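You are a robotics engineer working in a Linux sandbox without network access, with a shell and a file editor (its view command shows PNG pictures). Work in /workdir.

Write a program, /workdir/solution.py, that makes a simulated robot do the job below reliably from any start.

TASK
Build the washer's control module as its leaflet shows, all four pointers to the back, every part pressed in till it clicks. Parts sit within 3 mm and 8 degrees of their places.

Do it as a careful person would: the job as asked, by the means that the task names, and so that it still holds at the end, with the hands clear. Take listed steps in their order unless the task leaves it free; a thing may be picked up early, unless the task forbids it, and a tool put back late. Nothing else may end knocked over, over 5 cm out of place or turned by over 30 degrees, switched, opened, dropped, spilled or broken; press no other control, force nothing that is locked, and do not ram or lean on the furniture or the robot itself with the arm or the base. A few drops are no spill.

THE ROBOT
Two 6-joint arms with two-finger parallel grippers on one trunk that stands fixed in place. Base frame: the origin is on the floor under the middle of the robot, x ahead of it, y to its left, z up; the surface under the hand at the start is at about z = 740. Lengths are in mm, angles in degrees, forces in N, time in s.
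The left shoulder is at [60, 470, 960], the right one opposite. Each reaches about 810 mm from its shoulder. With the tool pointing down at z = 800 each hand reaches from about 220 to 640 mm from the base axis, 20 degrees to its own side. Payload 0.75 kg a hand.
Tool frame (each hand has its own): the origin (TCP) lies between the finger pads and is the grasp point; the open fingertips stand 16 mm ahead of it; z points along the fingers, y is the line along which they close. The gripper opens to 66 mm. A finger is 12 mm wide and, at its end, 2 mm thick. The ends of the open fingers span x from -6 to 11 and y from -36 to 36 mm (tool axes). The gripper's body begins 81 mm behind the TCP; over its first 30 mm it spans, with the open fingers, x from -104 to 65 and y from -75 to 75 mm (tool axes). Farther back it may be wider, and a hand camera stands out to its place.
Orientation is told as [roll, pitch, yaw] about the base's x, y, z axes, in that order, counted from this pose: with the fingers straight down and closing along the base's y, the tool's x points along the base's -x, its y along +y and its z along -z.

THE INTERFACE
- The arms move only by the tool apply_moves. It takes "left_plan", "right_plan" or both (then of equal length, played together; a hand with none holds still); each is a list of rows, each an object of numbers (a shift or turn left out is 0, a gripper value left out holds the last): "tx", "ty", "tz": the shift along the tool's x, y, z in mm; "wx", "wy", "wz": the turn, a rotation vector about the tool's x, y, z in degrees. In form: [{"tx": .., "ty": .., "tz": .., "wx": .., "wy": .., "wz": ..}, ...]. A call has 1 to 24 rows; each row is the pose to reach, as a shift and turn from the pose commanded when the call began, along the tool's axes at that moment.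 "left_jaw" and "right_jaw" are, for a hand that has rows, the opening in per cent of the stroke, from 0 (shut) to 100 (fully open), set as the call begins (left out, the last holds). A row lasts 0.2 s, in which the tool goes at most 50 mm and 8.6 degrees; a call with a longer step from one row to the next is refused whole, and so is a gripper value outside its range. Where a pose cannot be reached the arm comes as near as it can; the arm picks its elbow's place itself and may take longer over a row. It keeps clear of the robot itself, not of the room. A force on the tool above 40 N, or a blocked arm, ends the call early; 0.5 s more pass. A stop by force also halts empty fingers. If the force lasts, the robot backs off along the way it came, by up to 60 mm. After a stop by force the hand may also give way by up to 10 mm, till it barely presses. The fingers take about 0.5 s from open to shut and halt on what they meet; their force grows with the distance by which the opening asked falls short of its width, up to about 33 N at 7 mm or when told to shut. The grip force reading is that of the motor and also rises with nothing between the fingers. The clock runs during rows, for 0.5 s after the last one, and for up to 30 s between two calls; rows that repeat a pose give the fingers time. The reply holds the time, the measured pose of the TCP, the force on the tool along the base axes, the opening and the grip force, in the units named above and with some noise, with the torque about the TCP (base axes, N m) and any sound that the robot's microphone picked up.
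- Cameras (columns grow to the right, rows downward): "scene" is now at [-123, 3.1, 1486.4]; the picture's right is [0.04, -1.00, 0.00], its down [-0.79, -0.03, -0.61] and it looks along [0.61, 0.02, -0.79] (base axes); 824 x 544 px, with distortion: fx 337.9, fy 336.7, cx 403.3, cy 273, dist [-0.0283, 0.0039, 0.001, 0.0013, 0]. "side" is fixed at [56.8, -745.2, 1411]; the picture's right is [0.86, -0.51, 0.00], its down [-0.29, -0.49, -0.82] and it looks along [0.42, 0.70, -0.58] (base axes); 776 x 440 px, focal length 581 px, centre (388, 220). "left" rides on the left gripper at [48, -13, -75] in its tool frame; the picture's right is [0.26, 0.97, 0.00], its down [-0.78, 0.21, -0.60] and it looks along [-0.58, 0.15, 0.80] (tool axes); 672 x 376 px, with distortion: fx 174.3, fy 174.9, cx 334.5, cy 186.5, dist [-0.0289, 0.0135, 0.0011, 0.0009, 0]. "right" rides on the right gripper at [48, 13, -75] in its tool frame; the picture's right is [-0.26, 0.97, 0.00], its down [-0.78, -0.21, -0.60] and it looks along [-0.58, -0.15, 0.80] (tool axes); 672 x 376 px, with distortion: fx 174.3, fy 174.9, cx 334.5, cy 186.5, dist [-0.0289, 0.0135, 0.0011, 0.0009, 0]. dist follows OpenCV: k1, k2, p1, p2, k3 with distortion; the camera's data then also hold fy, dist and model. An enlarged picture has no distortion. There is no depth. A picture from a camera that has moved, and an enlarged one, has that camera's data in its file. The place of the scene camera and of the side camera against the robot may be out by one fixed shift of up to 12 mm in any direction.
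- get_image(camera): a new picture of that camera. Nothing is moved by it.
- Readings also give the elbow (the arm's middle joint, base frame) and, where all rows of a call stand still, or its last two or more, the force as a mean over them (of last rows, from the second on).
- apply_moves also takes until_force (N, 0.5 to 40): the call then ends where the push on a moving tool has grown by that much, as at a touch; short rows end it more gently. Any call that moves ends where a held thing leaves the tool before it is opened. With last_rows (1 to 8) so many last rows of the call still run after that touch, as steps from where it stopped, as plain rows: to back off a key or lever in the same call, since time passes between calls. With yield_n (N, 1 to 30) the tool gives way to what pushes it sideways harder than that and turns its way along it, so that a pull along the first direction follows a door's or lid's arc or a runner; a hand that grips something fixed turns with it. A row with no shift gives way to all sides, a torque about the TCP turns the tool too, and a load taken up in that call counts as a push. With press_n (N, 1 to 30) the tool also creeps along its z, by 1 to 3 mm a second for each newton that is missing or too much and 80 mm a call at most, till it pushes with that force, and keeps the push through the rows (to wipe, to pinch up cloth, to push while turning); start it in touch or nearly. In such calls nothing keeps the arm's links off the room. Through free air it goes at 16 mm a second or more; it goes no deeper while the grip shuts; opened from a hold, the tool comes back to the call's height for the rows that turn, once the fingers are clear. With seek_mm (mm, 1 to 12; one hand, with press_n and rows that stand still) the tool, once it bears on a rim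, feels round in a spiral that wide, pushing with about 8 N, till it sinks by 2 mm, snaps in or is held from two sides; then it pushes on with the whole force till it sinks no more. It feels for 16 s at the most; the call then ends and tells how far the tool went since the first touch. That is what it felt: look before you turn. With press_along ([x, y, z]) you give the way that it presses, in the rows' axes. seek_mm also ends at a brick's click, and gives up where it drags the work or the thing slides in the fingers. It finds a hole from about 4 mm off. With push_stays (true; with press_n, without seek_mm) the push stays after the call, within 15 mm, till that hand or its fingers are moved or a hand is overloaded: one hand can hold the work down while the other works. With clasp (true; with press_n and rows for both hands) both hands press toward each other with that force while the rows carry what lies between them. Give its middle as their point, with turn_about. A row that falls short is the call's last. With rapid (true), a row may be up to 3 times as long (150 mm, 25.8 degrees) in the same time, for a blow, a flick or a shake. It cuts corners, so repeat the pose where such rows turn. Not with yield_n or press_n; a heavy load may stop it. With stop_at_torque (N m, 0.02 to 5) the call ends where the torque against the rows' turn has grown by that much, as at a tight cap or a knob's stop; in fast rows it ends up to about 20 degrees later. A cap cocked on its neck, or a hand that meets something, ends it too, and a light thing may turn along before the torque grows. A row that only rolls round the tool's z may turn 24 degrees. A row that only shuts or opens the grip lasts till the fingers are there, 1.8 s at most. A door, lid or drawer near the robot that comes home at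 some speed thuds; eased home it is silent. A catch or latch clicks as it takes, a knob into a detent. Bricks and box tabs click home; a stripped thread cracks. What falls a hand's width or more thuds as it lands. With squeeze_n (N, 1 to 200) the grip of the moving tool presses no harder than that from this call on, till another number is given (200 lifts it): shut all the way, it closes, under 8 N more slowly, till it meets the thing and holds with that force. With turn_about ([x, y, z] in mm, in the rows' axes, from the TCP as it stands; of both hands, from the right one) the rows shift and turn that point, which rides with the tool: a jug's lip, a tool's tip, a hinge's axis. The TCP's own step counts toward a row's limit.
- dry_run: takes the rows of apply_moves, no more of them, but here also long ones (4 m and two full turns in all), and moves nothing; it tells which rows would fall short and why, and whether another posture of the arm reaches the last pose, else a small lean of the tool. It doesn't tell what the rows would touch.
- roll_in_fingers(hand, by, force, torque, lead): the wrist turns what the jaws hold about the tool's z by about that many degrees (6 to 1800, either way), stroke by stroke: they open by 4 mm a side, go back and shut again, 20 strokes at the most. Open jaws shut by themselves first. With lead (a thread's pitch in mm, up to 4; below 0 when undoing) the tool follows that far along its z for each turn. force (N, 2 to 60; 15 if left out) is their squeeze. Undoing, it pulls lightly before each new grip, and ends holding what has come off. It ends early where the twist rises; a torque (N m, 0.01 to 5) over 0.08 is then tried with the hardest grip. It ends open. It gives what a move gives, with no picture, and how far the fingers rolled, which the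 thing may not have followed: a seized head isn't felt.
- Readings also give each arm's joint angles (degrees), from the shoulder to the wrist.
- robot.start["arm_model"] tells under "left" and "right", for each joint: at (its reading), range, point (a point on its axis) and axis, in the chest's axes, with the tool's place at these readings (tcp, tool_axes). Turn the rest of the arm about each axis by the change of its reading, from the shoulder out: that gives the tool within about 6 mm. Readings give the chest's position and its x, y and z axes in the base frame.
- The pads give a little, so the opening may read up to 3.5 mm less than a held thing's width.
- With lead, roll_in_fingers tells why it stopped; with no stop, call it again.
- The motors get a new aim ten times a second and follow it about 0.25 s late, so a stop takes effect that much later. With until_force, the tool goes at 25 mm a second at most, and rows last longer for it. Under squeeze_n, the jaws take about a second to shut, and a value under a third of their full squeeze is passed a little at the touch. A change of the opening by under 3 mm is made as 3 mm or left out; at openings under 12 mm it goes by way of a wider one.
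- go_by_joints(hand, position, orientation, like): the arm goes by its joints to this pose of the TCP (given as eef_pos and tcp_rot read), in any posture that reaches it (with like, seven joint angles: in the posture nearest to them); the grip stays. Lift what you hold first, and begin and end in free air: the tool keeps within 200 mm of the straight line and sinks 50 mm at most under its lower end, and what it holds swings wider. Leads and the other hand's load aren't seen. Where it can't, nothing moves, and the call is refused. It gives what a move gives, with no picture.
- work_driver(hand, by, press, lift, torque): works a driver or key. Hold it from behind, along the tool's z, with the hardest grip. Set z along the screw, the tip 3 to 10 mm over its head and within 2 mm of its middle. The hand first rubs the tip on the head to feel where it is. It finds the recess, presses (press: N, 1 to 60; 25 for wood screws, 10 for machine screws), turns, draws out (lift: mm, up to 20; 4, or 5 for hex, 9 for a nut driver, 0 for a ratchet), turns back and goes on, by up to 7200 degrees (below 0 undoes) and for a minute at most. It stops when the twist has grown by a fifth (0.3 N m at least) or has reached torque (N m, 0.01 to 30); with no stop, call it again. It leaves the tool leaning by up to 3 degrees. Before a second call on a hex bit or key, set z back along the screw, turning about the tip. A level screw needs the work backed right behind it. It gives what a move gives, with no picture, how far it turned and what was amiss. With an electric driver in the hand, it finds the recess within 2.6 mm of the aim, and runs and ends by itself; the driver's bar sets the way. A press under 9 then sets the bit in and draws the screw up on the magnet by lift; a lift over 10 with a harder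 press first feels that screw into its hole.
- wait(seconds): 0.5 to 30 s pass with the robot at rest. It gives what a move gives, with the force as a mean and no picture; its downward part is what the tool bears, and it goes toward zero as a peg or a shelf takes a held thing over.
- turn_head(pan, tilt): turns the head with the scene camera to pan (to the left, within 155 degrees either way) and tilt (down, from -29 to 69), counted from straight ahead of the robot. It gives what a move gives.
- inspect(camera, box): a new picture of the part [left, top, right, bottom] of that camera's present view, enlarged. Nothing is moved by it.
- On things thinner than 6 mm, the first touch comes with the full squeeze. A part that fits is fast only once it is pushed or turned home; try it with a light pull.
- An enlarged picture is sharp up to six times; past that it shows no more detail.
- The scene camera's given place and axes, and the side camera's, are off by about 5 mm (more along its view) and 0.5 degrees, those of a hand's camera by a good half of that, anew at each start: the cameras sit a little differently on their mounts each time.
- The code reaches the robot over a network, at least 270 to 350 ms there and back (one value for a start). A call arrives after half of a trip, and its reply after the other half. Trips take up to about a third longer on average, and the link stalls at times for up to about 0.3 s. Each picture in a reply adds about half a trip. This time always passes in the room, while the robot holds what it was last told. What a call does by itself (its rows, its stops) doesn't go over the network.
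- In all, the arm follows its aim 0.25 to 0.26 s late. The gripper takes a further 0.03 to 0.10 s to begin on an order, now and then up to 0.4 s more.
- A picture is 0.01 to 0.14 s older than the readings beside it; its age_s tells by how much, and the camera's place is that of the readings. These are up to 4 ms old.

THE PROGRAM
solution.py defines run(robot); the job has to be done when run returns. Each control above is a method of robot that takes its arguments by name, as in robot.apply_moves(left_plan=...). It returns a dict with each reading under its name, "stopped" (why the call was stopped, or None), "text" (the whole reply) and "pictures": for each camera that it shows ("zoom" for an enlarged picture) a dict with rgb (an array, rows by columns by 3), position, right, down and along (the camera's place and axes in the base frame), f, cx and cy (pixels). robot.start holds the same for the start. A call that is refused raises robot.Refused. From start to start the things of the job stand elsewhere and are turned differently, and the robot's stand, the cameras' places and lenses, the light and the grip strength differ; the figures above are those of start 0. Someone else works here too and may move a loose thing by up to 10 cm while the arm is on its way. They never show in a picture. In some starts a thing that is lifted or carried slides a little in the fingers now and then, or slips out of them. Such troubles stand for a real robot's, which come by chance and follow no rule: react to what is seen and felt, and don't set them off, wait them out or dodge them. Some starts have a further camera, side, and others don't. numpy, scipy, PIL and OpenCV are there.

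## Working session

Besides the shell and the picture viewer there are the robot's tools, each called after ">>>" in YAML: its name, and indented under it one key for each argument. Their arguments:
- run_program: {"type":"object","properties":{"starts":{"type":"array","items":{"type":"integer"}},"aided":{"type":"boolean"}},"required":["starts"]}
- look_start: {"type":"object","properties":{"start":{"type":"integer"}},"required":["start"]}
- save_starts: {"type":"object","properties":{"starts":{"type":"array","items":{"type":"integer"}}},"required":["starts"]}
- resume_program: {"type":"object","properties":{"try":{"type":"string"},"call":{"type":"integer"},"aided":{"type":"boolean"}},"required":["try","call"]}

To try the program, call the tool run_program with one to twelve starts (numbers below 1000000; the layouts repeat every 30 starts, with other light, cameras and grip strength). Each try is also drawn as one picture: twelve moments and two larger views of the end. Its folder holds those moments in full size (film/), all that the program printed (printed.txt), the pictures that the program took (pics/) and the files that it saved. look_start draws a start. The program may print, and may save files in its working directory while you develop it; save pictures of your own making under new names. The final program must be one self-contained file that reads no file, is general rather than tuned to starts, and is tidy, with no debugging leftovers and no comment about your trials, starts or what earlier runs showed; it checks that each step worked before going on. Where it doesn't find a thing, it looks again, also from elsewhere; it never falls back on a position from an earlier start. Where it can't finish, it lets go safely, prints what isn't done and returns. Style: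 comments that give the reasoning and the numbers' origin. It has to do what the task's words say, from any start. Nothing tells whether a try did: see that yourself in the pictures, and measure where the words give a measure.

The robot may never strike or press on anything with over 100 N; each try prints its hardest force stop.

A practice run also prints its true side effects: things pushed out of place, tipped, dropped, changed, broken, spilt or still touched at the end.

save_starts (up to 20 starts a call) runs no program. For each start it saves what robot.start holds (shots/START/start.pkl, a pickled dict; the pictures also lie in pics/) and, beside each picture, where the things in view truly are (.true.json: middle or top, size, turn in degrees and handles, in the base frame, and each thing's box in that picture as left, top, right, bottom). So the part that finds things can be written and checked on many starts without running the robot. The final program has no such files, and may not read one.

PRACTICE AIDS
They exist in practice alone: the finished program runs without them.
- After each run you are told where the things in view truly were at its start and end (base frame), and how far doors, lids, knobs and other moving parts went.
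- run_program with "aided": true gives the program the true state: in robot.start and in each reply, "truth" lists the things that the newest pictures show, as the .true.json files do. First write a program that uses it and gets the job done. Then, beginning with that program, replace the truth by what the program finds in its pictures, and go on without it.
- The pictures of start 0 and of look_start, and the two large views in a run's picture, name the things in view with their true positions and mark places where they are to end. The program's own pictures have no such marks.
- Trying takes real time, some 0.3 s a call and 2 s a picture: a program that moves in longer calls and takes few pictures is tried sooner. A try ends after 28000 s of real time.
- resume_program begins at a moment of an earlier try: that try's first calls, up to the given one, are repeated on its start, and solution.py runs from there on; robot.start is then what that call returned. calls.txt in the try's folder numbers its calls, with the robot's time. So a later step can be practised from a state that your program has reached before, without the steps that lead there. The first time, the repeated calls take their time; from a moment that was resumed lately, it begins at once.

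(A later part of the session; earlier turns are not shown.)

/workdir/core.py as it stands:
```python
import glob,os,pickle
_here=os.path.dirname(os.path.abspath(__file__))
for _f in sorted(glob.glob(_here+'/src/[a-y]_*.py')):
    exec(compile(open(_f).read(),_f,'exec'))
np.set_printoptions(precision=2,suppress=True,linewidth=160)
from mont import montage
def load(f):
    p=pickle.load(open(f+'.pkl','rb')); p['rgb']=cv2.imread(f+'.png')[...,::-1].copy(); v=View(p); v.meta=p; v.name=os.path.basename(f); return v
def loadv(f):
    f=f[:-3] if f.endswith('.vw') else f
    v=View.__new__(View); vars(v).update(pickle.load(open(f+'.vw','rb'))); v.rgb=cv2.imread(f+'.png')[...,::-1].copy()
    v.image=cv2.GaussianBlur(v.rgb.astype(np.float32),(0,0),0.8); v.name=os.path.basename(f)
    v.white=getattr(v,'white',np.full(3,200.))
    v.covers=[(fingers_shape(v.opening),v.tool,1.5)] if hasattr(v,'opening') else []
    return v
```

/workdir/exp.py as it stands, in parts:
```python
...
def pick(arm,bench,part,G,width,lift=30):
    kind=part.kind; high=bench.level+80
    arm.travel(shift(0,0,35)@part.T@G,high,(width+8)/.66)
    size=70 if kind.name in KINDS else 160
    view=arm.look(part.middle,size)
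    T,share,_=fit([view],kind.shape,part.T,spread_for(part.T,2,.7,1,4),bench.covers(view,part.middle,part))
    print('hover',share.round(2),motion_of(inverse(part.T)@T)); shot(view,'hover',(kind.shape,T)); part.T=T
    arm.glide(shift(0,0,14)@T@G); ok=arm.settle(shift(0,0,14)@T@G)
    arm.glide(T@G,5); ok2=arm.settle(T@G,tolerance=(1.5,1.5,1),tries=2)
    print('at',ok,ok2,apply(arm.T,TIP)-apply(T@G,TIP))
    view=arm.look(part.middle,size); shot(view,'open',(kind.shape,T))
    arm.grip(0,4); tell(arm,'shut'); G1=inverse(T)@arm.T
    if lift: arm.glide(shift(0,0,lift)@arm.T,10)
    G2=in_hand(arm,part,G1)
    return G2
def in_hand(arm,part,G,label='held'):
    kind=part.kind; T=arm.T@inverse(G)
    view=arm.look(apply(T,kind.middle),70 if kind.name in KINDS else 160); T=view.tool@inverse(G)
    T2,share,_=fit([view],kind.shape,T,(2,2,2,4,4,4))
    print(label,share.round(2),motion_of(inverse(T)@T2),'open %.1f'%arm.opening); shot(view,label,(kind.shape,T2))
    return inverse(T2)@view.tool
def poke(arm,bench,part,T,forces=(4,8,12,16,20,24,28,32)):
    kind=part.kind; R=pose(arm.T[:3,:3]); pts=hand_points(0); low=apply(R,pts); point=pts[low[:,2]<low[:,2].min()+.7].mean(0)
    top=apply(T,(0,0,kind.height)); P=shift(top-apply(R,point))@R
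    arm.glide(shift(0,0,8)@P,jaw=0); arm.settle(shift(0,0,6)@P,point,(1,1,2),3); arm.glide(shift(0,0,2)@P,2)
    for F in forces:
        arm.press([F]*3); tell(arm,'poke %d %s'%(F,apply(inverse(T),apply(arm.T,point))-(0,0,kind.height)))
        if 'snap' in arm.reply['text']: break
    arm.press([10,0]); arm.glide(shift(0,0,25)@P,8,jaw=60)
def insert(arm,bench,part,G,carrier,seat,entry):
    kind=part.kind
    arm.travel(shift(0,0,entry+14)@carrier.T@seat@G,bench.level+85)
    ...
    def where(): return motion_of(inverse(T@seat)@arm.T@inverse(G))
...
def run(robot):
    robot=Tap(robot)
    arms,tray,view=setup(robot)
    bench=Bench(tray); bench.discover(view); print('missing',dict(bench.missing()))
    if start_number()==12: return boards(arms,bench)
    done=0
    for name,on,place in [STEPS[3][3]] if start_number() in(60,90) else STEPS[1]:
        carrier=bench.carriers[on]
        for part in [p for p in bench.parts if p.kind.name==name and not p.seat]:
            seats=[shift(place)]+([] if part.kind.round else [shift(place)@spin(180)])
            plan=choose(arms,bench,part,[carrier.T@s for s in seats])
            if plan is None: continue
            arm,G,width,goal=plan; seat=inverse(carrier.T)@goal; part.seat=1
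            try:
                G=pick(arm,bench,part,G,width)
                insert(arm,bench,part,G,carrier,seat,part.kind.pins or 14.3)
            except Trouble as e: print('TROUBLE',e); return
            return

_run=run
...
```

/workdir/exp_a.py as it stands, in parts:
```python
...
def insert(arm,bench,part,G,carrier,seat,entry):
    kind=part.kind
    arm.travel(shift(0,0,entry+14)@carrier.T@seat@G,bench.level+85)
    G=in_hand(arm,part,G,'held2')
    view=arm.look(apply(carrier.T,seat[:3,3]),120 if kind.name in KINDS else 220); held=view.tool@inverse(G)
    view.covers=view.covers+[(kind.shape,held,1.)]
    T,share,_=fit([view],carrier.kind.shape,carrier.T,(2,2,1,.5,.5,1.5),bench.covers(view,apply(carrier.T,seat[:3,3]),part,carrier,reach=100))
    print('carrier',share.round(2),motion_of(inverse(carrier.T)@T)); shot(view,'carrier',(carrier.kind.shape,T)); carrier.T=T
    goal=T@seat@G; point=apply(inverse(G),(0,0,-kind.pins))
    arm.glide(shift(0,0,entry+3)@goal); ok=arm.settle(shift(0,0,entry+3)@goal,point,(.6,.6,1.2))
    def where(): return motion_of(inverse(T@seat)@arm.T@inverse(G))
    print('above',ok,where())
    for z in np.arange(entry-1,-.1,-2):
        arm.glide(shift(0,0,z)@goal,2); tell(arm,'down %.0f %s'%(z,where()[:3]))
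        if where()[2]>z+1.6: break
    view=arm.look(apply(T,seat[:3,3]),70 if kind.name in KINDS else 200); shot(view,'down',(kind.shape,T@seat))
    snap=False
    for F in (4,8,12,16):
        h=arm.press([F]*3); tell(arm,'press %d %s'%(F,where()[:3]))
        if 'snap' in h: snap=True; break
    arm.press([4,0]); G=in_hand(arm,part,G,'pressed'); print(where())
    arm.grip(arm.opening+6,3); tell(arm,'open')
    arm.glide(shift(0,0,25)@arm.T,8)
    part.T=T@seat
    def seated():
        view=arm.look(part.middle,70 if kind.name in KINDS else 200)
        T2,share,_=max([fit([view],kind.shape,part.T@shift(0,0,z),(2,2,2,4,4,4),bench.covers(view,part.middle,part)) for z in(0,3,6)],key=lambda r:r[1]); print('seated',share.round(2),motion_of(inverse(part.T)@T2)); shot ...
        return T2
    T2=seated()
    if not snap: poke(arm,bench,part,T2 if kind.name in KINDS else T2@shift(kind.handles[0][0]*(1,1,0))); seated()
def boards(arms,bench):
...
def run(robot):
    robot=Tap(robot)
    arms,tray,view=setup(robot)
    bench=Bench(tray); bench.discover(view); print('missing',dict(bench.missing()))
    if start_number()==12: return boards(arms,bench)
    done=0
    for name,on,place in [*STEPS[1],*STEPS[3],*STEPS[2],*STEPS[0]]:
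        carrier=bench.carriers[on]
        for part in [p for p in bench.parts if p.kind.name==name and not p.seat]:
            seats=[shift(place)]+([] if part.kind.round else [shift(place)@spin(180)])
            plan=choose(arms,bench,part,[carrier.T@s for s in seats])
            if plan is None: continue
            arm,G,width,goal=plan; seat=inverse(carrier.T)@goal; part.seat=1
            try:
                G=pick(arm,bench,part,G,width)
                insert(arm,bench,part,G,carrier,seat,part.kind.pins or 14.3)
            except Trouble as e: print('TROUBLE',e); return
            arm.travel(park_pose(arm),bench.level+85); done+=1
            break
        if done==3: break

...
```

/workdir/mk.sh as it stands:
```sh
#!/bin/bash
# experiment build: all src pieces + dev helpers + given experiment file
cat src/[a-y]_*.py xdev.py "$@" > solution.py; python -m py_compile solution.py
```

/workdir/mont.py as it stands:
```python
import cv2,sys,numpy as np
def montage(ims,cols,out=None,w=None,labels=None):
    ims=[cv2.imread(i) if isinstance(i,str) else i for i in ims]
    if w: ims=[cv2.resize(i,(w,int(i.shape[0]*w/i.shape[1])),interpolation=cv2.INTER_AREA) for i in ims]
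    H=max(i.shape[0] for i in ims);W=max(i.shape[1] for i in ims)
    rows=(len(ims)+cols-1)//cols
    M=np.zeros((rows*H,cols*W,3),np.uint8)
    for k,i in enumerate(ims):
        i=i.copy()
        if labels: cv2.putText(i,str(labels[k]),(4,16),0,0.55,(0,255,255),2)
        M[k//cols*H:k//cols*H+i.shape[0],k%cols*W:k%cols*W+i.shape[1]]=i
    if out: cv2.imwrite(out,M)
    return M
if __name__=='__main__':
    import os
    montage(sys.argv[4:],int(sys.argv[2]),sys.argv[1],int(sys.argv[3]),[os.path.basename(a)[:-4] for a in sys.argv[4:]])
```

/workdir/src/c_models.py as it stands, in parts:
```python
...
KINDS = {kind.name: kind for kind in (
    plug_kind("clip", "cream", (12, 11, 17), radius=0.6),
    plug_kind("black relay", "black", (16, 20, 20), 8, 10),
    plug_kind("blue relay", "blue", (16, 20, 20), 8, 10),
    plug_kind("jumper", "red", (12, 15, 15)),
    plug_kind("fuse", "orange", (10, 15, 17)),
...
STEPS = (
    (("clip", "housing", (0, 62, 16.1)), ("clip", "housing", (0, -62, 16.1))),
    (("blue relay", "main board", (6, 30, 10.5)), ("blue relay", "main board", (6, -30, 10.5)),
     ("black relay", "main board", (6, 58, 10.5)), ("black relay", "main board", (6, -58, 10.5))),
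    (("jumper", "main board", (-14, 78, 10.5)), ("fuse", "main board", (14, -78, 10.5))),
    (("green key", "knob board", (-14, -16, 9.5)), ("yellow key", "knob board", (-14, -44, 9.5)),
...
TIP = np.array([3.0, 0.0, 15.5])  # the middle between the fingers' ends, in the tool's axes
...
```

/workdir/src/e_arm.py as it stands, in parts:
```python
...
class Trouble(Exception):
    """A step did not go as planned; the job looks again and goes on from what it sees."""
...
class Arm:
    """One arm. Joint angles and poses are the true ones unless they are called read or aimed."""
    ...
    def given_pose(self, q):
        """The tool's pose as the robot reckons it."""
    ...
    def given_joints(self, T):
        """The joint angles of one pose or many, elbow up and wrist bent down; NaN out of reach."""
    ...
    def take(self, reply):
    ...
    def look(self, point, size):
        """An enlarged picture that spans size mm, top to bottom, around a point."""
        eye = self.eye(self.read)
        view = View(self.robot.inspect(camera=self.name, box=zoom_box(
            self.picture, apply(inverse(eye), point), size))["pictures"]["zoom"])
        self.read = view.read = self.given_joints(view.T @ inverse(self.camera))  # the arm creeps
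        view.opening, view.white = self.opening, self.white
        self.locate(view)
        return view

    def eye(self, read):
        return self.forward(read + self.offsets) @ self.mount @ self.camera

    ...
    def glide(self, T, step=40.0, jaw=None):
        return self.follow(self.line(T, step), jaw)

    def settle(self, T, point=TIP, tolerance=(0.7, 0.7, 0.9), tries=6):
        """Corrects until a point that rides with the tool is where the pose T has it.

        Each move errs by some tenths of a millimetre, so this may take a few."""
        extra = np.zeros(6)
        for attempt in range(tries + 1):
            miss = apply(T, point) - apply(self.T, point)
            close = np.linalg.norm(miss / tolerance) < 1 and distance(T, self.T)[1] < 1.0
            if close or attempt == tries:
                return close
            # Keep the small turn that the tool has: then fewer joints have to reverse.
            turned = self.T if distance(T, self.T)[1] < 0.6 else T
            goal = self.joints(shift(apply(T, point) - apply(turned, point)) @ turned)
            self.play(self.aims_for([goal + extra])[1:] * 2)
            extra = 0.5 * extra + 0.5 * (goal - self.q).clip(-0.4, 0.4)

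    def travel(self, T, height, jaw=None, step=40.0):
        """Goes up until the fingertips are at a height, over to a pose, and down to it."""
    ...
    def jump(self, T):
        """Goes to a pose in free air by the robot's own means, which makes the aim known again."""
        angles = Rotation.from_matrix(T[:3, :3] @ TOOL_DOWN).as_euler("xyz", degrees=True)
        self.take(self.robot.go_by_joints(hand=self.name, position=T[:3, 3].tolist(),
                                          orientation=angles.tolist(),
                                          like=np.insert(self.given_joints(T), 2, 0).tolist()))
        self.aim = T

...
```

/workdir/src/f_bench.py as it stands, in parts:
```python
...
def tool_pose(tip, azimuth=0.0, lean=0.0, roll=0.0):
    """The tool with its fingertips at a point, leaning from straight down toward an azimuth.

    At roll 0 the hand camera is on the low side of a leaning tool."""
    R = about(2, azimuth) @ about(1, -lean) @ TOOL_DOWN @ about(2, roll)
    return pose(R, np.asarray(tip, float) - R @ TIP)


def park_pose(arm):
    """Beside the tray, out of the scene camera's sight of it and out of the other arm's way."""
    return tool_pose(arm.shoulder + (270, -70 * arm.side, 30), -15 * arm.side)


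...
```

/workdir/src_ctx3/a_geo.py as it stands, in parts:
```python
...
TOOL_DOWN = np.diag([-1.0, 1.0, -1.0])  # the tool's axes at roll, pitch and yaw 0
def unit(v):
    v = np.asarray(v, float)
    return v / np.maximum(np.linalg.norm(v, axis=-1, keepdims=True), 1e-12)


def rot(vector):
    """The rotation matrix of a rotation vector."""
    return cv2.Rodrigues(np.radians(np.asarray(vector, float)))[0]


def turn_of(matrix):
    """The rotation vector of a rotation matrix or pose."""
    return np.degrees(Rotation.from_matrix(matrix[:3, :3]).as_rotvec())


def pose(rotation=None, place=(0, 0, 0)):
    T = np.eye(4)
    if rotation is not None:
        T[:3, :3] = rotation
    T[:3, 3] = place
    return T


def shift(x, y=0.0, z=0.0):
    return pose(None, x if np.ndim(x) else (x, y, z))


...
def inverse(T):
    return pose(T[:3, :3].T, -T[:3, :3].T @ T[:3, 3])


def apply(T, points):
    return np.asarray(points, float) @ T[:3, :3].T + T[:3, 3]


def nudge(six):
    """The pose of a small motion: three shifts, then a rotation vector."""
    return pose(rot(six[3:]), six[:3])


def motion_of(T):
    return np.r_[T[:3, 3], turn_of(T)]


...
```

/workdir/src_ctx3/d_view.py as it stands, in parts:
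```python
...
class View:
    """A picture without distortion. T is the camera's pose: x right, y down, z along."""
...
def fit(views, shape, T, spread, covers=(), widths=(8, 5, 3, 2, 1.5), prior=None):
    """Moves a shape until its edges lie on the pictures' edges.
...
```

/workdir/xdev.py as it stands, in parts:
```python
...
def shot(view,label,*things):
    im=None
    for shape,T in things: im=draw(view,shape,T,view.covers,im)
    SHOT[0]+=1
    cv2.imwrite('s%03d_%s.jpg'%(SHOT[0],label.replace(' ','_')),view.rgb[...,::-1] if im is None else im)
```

View /workdir/tmp/o.png

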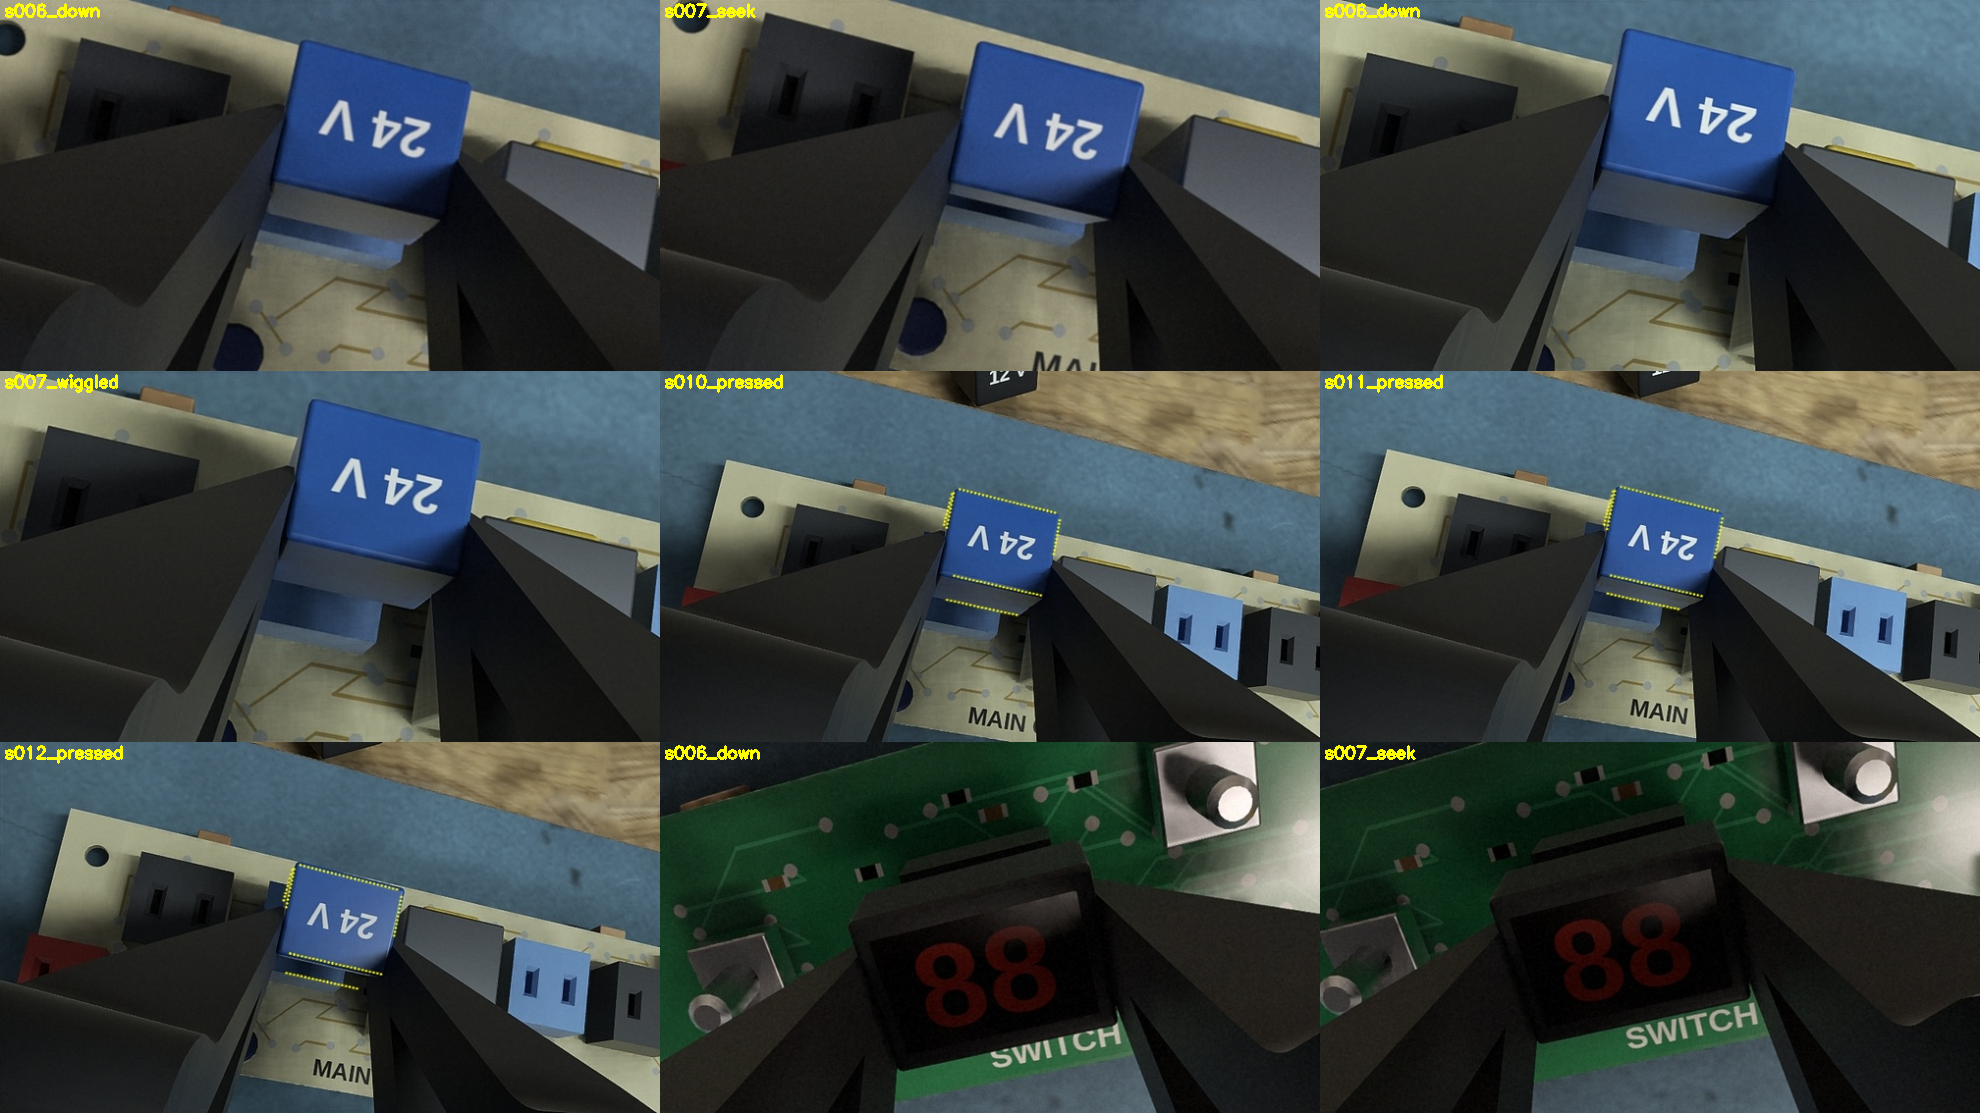

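```bash
cd /workdir && cp exp.py exp_b.py && cat > exp2.py <<'E'
def run(robot):
    for n in('left','right'):
        a=Arm(robot,n); print(n,'start',motion_of(a.camera))
    a=Arm(robot,'left'); c0=a.camera
    def tool(r): return pose(Rotation.from_euler('xyz',r['left_tcp_rot'],degrees=True).as_matrix()@TOOL_DOWN,r['left_eef_pos'])
    for T in (park_pose(a),tool_pose((480,230,900),0,45,180),tool_pose((420,230,900),-60,45,0),tool_pose((420,330,900),0,0,90)):
        a.jump(T)
        for k in range(2):
            r=robot.wait(seconds=1); g=robot.get_image(camera='left'); z=robot.inspect(camera='left',box=[200,100,400,212])
            print(motion_of(inverse(c0)@inverse(tool(r))@View(g['pictures']['left']).T),motion_of(inverse(c0)@inverse(tool(r))@View(z['pictures']['zoom']).T), 'left_eef_pos' in g)
    print({k:v for k,v in z['pictures']['zoom'].items() if k!='rgb'})
E
./mk.sh exp2.py
```

```text
(no output)
```

>>> run_program:
  starts: [30]

```text
start 30: the program ran to its end; ended at 35 s after 28 calls; force stops 0; side effects: none; picture: runs/017_start30/film.png
truly, at the start (base frame, mm): nylon clip middle [368.0, -74.0, 758.0], turned 99.0 degrees; nylon clip middle [350.0, -167.0, 758.0], turned -19.0 degrees; main circuit board middle [556.0, 200.0, 773.0], turned -90.0 degrees; knob circuit board middle [556.0, -260.0, 772.0], turned -90.0 degrees; black relay middle [639.0, 232.0, 750.0], turned -58.0 degrees; blue relay middle [504.0, 265.0, 759.0], turned 170.0 degrees; blue relay middle [490.0, 90.0, 759.0], turned -159.0 degrees; black relay middle [435.0, 116.0, 759.0], turned -97.0 degrees; jumper plug middle [340.0, 235.0, 757.0], turned -84.0 degrees; plug-in fuse middle [372.0, 289.0, 756.0], turned -90.0 degrees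; cycle dial middle [429.0, -364.0, 760.0], turned -112.0 degrees; option knob middle [375.0, -219.0, 760.0], turned -175.0 degrees; option knob middle [387.0, -32.0, 760.0], turned -58.0 degrees; option knob middle [352.0, -261.0, 760.0], turned 57.0 degrees; display module middle [335.0, 53.0, 761.0], turned -4.0 degrees; green key middle [634.0, -160.0, 748.0], turned -82.0 degrees
truly, at the end (base frame, mm): nylon clip middle [368.0, -74.0, 758.0], turned 99.0 degrees; nylon clip middle [350.0, -167.0, 758.0], turned -19.0 degrees; main circuit board middle [556.0, 200.0, 773.0], turned -90.0 degrees; knob circuit board middle [556.0, -260.0, 772.0], turned -90.0 degrees; black relay middle [639.0, 232.0, 750.0], turned -58.0 degrees; blue relay middle [504.0, 265.0, 759.0], turned 170.0 degrees; blue relay middle [490.0, 90.0, 759.0], turned -159.0 degrees; black relay middle [435.0, 116.0, 759.0], turned -97.0 degrees; jumper plug middle [340.0, 235.0, 757.0], turned -84.0 degrees; plug-in fuse middle [372.0, 289.0, 756.0], turned -90.0 degrees; cycle dial middle [429.0, -364.0, 760.0], turned -112.0 degrees; option knob middle [375.0, -219.0, 760.0], turned -175.0 degrees; option knob middle [387.0, -32.0, 760.0], turned -58.0 degrees; option knob middle [352.0, -261.0, 760.0], turned 57.0 degrees; display module middle [335.0, 53.0, 761.0], turned -4.0 degrees; green key middle [634.0, -160.0, 748.0], turned -82.0 degrees
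left start [ 48.56 -13.74 -75.7  -31.12 -24.06  72.44]
right start [ 49.08  13.02 -74.98 -25.66 -33.54 100.8 ]
[ 0.7  -0.47 -0.24  0.03  0.02  0.01] [ 0.75 -0.54 -0.29  0.03  0.02  0.01] False
[ 0.65 -0.29 -0.36  0.04  0.04 -0.  ] [ 0.65 -0.34 -0.27  0.04  0.04 -0.  ] False
[ 1.83  0.25 -0.05  0.02  0.12 -0.02] [ 1.79  0.36  0.03  0.    0.11 -0.01] False
[ 1.56 -0.03  0.08  0.03  0.14 -0.  ] [1.62 0.1  0.18 0.02 0.13 0.  ] False
[-0.53  0.83  1.31 -0.06  0.03 -0.  ] [-0.48  0.92  1.21 -0.06  0.03 -0.01] False
[-0.04  0.93  1.32 -0.07  0.04 -0.02] [-0.11  0.9   1.26 -0.08  0.05 -0.02] False
[ 0.12  1.23  0.76 -0.06  0.07  0.06] [ 0.19  1.33  0.83 -0.06  0.08  0.07] False
[ 0.24  0.93  1.04 -0.08  0.09  0.1 ] [ 0.39  1.19  1.1  -0.06  0.08  0.12] False
{'position': array([405.2, 375.5, 987.4]), 'right': array([ 0.97,  0.25, -0.01]), 'down': array([ 0.21, -0.78,  0.59]), 'along': array([ 0.14, -0.58, -0.8 ]), 'f': 577.0, 'cx': 453.3, 'cy': 291.8, 'age_s': 0.037}
```

```bash
cd /workdir && cat > exp2.py <<'E'
def run(robot):
    L=[]
    def tool(r,n): return pose(Rotation.from_euler('xyz',r[n+'_tcp_rot'],degrees=True).as_matrix()@TOOL_DOWN,r[n+'_eef_pos'])
    arms=[Arm(robot,n) for n in('left','right')]
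    for a in arms: a.jump(park_pose(a))
    for a in arms:
        n=a.name; s=a.side
        L.append((n,tool(robot.start,n),View(robot.start['pictures'][n]).T,0,robot.start[n+'_joint angles']))
        for x,y,az,lean,roll in ((480,230,0,45,180),(420,230,60,45,0),(420,330,0,0,90),(420,330,0,0,-90),(450,100,45,40,0),(450,100,45,40,180),(350,400,-60,40,0),(350,300,100,40,0),(500,300,0,0,0),(480,230,0,45,180)):
            a.travel(tool_pose((x,-s*y,900),s*az,lean,s*roll),880)
            r=robot.wait(seconds=1); z=robot.inspect(camera=n,box=[200,100,400,212]); a.take(r)
            L.append((n,tool(r,n),View(z['pictures']['zoom']).T,r['clock'],r[n+'_joint angles']))
        a.travel(park_pose(a),880)
    pickle.dump(L,open('L.pkl','wb'))
E
./mk.sh exp2.py
```

```text
(no output)
```

>>> run_program:
  starts: [30]

```text
start 30: the program ran to its end; ended at 201 s after 78 calls; force stops 0; side effects: none; picture: runs/018_start30/film.png
truly, at the start (base frame, mm): nylon clip middle [368.0, -74.0, 758.0], turned 99.0 degrees; nylon clip middle [350.0, -167.0, 758.0], turned -19.0 degrees; main circuit board middle [556.0, 200.0, 773.0], turned -90.0 degrees; knob circuit board middle [556.0, -260.0, 772.0], turned -90.0 degrees; black relay middle [639.0, 232.0, 750.0], turned -58.0 degrees; blue relay middle [504.0, 265.0, 759.0], turned 170.0 degrees; blue relay middle [490.0, 90.0, 759.0], turned -159.0 degrees; black relay middle [435.0, 116.0, 759.0], turned -97.0 degrees; jumper plug middle [340.0, 235.0, 757.0], turned -84.0 degrees; plug-in fuse middle [372.0, 289.0, 756.0], turned -90.0 degrees; cycle dial middle [429.0, -364.0, 760.0], turned -112.0 degrees; option knob middle [375.0, -219.0, 760.0], turned -175.0 degrees; option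 knob middle [387.0, -32.0, 760.0], turned -58.0 degrees; option knob middle [352.0, -261.0, 760.0], turned 57.0 degrees; display module middle [335.0, 53.0, 761.0], turned -4.0 degrees; green key middle [634.0, -160.0, 748.0], turned -82.0 degrees
truly, at the end (base frame, mm): nylon clip middle [368.0, -74.0, 758.0], turned 99.0 degrees; nylon clip middle [350.0, -167.0, 758.0], turned -19.0 degrees; main circuit board middle [556.0, 200.0, 773.0], turned -90.0 degrees; knob circuit board middle [556.0, -260.0, 772.0], turned -90.0 degrees; black relay middle [639.0, 232.0, 750.0], turned -58.0 degrees; blue relay middle [504.0, 265.0, 759.0], turned 170.0 degrees; blue relay middle [490.0, 90.0, 759.0], turned -159.0 degrees; black relay middle [435.0, 116.0, 759.0], turned -97.0 degrees; jumper plug middle [340.0, 235.0, 757.0], turned -84.0 degrees; plug-in fuse middle [372.0, 289.0, 756.0], turned -90.0 degrees; cycle dial middle [429.0, -364.0, 760.0], turned -112.0 degrees; option knob middle [375.0, -219.0, 760.0], turned -175.0 degrees; option knob middle [387.0, -32.0, 760.0], turned -58.0 degrees; option knob middle [352.0, -261.0, 760.0], turned 57.0 degrees; display module middle [335.0, 53.0, 761.0], turned -4.0 degrees; green key middle [634.0, -160.0, 748.0], turned -82.0 degrees
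```

```bash
cd /workdir && python - <<'E'
from core import *
import pickle
L=pickle.load(open('runs/018_start30/L.pkl','rb'))
for n in('left','right'):
    D=[l for l in L if l[0]==n]
    c0=inverse(D[0][1])@D[0][2]
    def res(x,mode):
        B=shift(400,0,950)@nudge(x[6:12]*mode)@shift(-400,0,-950)
        return np.array([motion_of(inverse(B@T@c0@nudge(x[:6]))@C) for _,T,C,_,_ in D])
    for mode in (np.zeros(6),np.r_[1,1,1,0,0,0],np.ones(6)):
        x=least_squares(lambda x:np.r_[(res(x,mode)*[1,1,1,3,3,3]).ravel(),x*1e-3],np.zeros(12)).x
        print(n,x,'rms',res(x,mode).std(0))
    print(res(x,mode)); print((c0@nudge(x[:6]))[:3,3])
E
```

```text
left [0.76 0.44 0.54 0.02 0.07 0.01 0.   0.   0.   0.   0.   0.  ] rms [0.82 0.45 0.69 0.09 0.08 0.04]
left [ 0.88 -0.09  1.18  0.02  0.07  0.01 -0.39 -0.87  1.02  0.    0.    0.  ] rms [0.28 0.09 0.13 0.09 0.08 0.04]
left [ 0.84 -0.06  1.19  0.02  0.09  0.   -0.52 -0.91  1.33 -0.07 -0.05 -0.03] rms [0.28 0.12 0.15 0.03 0.04 0.04]
[[-0.3  -0.01  0.08  0.01 -0.    0.02]
 [-0.02  0.01  0.05 -0.    0.03  0.08]
 [-0.04  0.09 -0.14 -0.02  0.04  0.  ]
 [-0.49 -0.08 -0.02  0.04  0.05 -0.02]
 [-0.18  0.05 -0.22 -0.05  0.05 -0.01]
 [ 0.22 -0.18 -0.   -0.02 -0.07  0.  ]
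 [ 0.22 -0.08  0.24  0.01 -0.03 -0.07]
 [ 0.52  0.32 -0.01  0.05 -0.03  0.01]
 [ 0.31 -0.02  0.26 -0.02  0.01 -0.02]
 [-0.04 -0.05 -0.08 -0.   -0.05  0.03]
 [-0.19 -0.06 -0.15  0.    0.02 -0.02]]
[ 48.13 -12.76 -74.71]
right [ 0.07  0.76  0.42  0.11  0.11 -0.    0.    0.    0.    0.    0.    0.  ] rms [0.56 0.4  0.31 0.07 0.08 0.05]
right [ 0.02  0.57  0.82  0.11  0.11 -0.   -0.8   0.02  0.27  0.    0.    0.  ] rms [0.11 0.1  0.19 0.07 0.08 0.05]
right [ 0.    0.57  0.83  0.11  0.11  0.02 -0.7  -0.04 -0.06 -0.08 -0.04 -0.02] rms [0.1  0.12 0.18 0.03 0.04 0.03]
[[-0.07  0.22 -0.36 -0.05 -0.05  0.01]
 [-0.11 -0.04 -0.07  0.    0.02  0.  ]
 [ 0.01  0.08 -0.05  0.03  0.05  0.  ]
 [ 0.18 -0.09  0.16  0.02  0.02 -0.01]
 [ 0.03 -0.04  0.19  0.01 -0.05 -0.06]
 [ 0.09  0.08  0.    0.03 -0.06 -0.03]
 [-0.03 -0.15  0.22 -0.    0.02  0.01]
 [-0.07 -0.08  0.23 -0.05 -0.01  0.  ]
 [ 0.11 -0.2  -0.22 -0.02  0.03 -0.01]
 [ 0.03  0.08 -0.13  0.01 -0.    0.05]
 [-0.17  0.14  0.04  0.01  0.04  0.03]]
[ 48.15  12.78 -74.65]
```

```bash
cd /workdir && python - <<'E'
from core import *
import pickle
class R: pass
out={'left':[],'right':[]}
for k in range(20):
    r=R(); r.start=pickle.load(open(f'shots/{k}/start.pkl','rb'))
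    for n in out:
        a=Arm(r,n); q=np.delete(r.start[n+'_joint angles'],2)
        out[n].append(np.r_[motion_of(inverse(a.given_pose(q))@View(a.picture).T),a.given_pose(a.read)[:3,3]-a.given_pose(q)[:3,3],a.shoulder])
for n in out: print(n,np.mean(out[n],0),'\n',np.std(out[n],0))
L=pickle.load(open('runs/018_start30/L.pkl','rb'))
for n in out:
    a=Arm(r,n)
    for _,T,C,t,q in [l for l in L if l[0]==n]:
        J=a.given_pose(np.delete(q,2)); print(n,t,(inverse(J)@C)[:3,3],T[:3,3]-J[:3,3],turn_of(T@inverse(J)))
print(r.start['arm_model']['left']); print(r.start['chest position'])
E
```

```text
left [ 48.43 -12.74 -75.91 -31.18 -23.99  72.38   0.07  -0.     0.14  60.   470.   960.  ] 
 [0.62 0.69 0.33 0.08 0.07 0.09 0.25 0.26 0.28 0.   0.   0.  ]
right [  48.2    13.11  -75.21  -25.71  -33.41  100.84    0.14    0.04    0.27   60.   -470.    960.  ] 
 [0.77 0.67 0.33 0.08 0.05 0.07 0.27 0.23 0.31 0.   0.   0.  ]
left 0 [ 48.39 -13.43 -75.98] [0.27 0.34 0.35] [-0.04 -0.09  0.1 ]
left 16.4 [ 48.51 -11.8  -75.81] [-0.21 -0.12 -0.  ] [-0.03  0.09  0.07]
left 24.2 [ 47.28 -13.56 -75.18] [-0.11  0.2  -0.07] [-0.07  0.05  0.04]
left 33.5 [ 49.31 -12.23 -75.52] [-0.69 -0.18 -0.07] [ 0.12  0.06 -0.04]
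left 43.4 [ 47.12 -13.34 -75.69] [-0.15 -0.23 -0.12] [-0.03  0.09 -0.  ]
left 48.8 [ 47.54 -13.61 -75.37] [-0.15  0.24 -0.13] [0.04 0.06 0.1 ]
left 58.6 [ 49.45 -11.38 -75.51] [-0.08 -0.27  0.44] [-0.05  0.01 -0.06]
left 65.4 [ 48.06 -12.47 -75.84] [ 0.08  0.31 -0.02] [ 0.12 -0.01  0.12]
left 75.4 [ 47.01 -12.99 -74.61] [-0.46  0.25 -0.04] [-0.01  0.11  0.01]
left 82.4 [ 48.42 -13.42 -76.18] [0.28 0.38 0.48] [ 0.  -0.1  0.1]
left 92.2 [ 48.53 -11.74 -75.82] [-0.16 -0.4  -0.14] [-0.03  0.05 -0.  ]
right 0 [ 49.29  13.   -74.73] [-0.22  0.02 -0.25] [-0.02  0.02  0.08]
right 114.3 [ 47.8   12.83 -75.52] [-0.22 -0.04 -0.04] [ 0.1   0.08 -0.05]
right 122.0 [ 47.98  13.63 -75.38] [-0.09  0.17  0.4 ] [ 0.11 -0.06 -0.03]
right 131.3 [ 48.38  12.19 -75.06] [0.13 0.19 0.28] [-0.07 -0.04  0.01]
right 141.1 [ 47.93  13.79 -75.1 ] [-0.16  0.25  0.26] [ 0.11  0.02 -0.04]
right 146.6 [ 48.25  13.81 -75.47] [-0.41  0.4   0.54] [ 0.13 -0.07  0.06]
right 156.5 [ 47.43  11.89 -75.08] [-0.71 -0.1  -0.07] [0.01 0.11 0.  ]
right 163.4 [ 48.36  12.05 -75.19] [-0.02  0.31  0.18] [-0.03 -0.04  0.05]
right 173.6 [ 47.94  13.92 -75.19] [-0.12 -0.07  0.25] [ 0.02  0.03 -0.03]
right 180.4 [ 48.9   12.67 -75.1 ] [ 0.18 -0.2  -0.01] [-0.08 -0.07  0.06]
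right 190.2 [ 48.04  12.66 -76.06] [-0.21  0.12  0.65] [0.13 0.02 0.03]
{'at': [51.29, 13.62, 0.0, 74.92, 0.02, 92.09, 51.21], 'range': [[-175.0, 175.0], [-104.0, 70.0], [0.0, 0.0], [2.0, 178.0], [-175.0, 175.0], [-105.0, 126.0], [-175.0, 175.0]], 'point': [[60.0, 470.0, -48.0], [60.0, 470.0, 0.0], [60.0, 470.0, 0.0], [140.4, 369.7, 277.5], [265.4, 213.7, 282.6], [327.9, 135.7, 285.2], [327.2, 136.6, 180.4]], 'axis': [[0.0, 0.0, -1.0], [0.7804, 0.6253, 0.0], [0.0, 0.0, 0.0], [0.7804, 0.6253, 0.0], [-0.6251, 0.7801, -0.0255], [0.7804, 0.6253, -0.0003], [0.0071, -0.0084, 0.9999]], 'slides': [False, False, False, False, False, False, False], 'tcp': [326.6, 137.4, 85.5], 'tool_axes': [[-1.0, 0.0007, 0.0063], [0.0008, 1.0, 0.0084], [-0.0063, 0.0084, -0.9999]]}
[0.1, -0.3, 960.1]
```

```bash
cd /workdir
rm -r cache && python - <<'E'
s=open('/workdir/src/e_arm.py').read()
s=s.replace('''        self.read = view.read = self.given_joints(view.T @ inverse(self.camera))  # the arm creeps
        view.opening, view.white = self.opening, self.white
''','''        # The picture's own pose is a millimetre off the readings, so these alone are used.
        view.read, view.opening, view.white = self.read, self.opening, self.white
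''')
s=s.replace('''            close = np.linalg''','''            print("   settle", miss)  # DEV
            close = np.linalg''')
open('/workdir/src/e_arm.py','w').write(s)
s=open('/workdir/exp_a.py').read()
a=s.index('def in_hand('); b=s.index('def poke(')
s=s[:a]+'''def in_hand(arm,part,G,label='held'):
    kind=part.kind; T=arm.T@inverse(G)
    view=arm.look(apply(T,kind.middle),70 if kind.name in KINDS else 160)
    # square the part to the fingers
    y=G[:3,1]; want=unit(y*(1,1,0)) if kind.round else np.round(y)
    tip=apply(G,TIP); h=min(kind.handles,key=lambda h:np.linalg.norm(h[0]-tip))[0]
    Gs=pose(rot(np.degrees(np.cross(y,want)))@G[:3,:3]); Gs[:3,3]=tip-want*((tip-h)@want)-Gs[:3,:3]@TIP
    prior=view.tool@inverse(Gs)
    lever=shift(tip)@pose(Gs[:3,:3]); carry=np.kron(np.eye(2),lever[:3,:3]); carry[:3,3:]=np.cross(tip,lever[:3,:3].T).T*np.pi/180
    cov=carry@np.diag(np.array([2,.8,2,.4,4,.4])**2)@carry.T
    if kind.round: cov[5,5]+=16
    T2,share,C=fit([view],kind.shape,prior,cov)
    G2=inverse(T2)@view.tool
    print(label,share.round(2),'vs last',motion_of(G@inverse(G2)),'vs square',motion_of(inverse(prior)@T2)[[1,3,5]],'open %.1f'%arm.opening); shot(view,label,(kind.shape,T2))
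    return G2
'''+s[b:]
s=s.replace("for F in (4,8,12,16):","if where()[2]>entry-3.2: print('BLOCKED')\n    for F in (4,8,12,16,19,22):")
s=s.replace("    if not snap: poke(","    if not snap and (inverse(part.T)@T2)[2,3]<4.5: poke(")
s=s.replace("    arm.glide(shift(0,0,14)@T@G); ok=","    if share<.6: raise Trouble('moved')\n    arm.glide(shift(0,0,14)@T@G); ok=")
s=s.replace("except Trouble as e: print('TROUBLE',e); return","except Trouble as e:\n                print('TROUBLE',e)\n                if 'moved' not in str(e): return")
s=s.replace("[*STEPS[1],*STEPS[3],*STEPS[2],*STEPS[0]]","[STEPS[3][3],*STEPS[1][:2],*STEPS[3][:2],*STEPS[0]]").replace("if done==3","if done==4")
open('/workdir/exp.py','w').write(s)
E
./mk.sh x_setup.py exp.py
```

```text
(no output)
```

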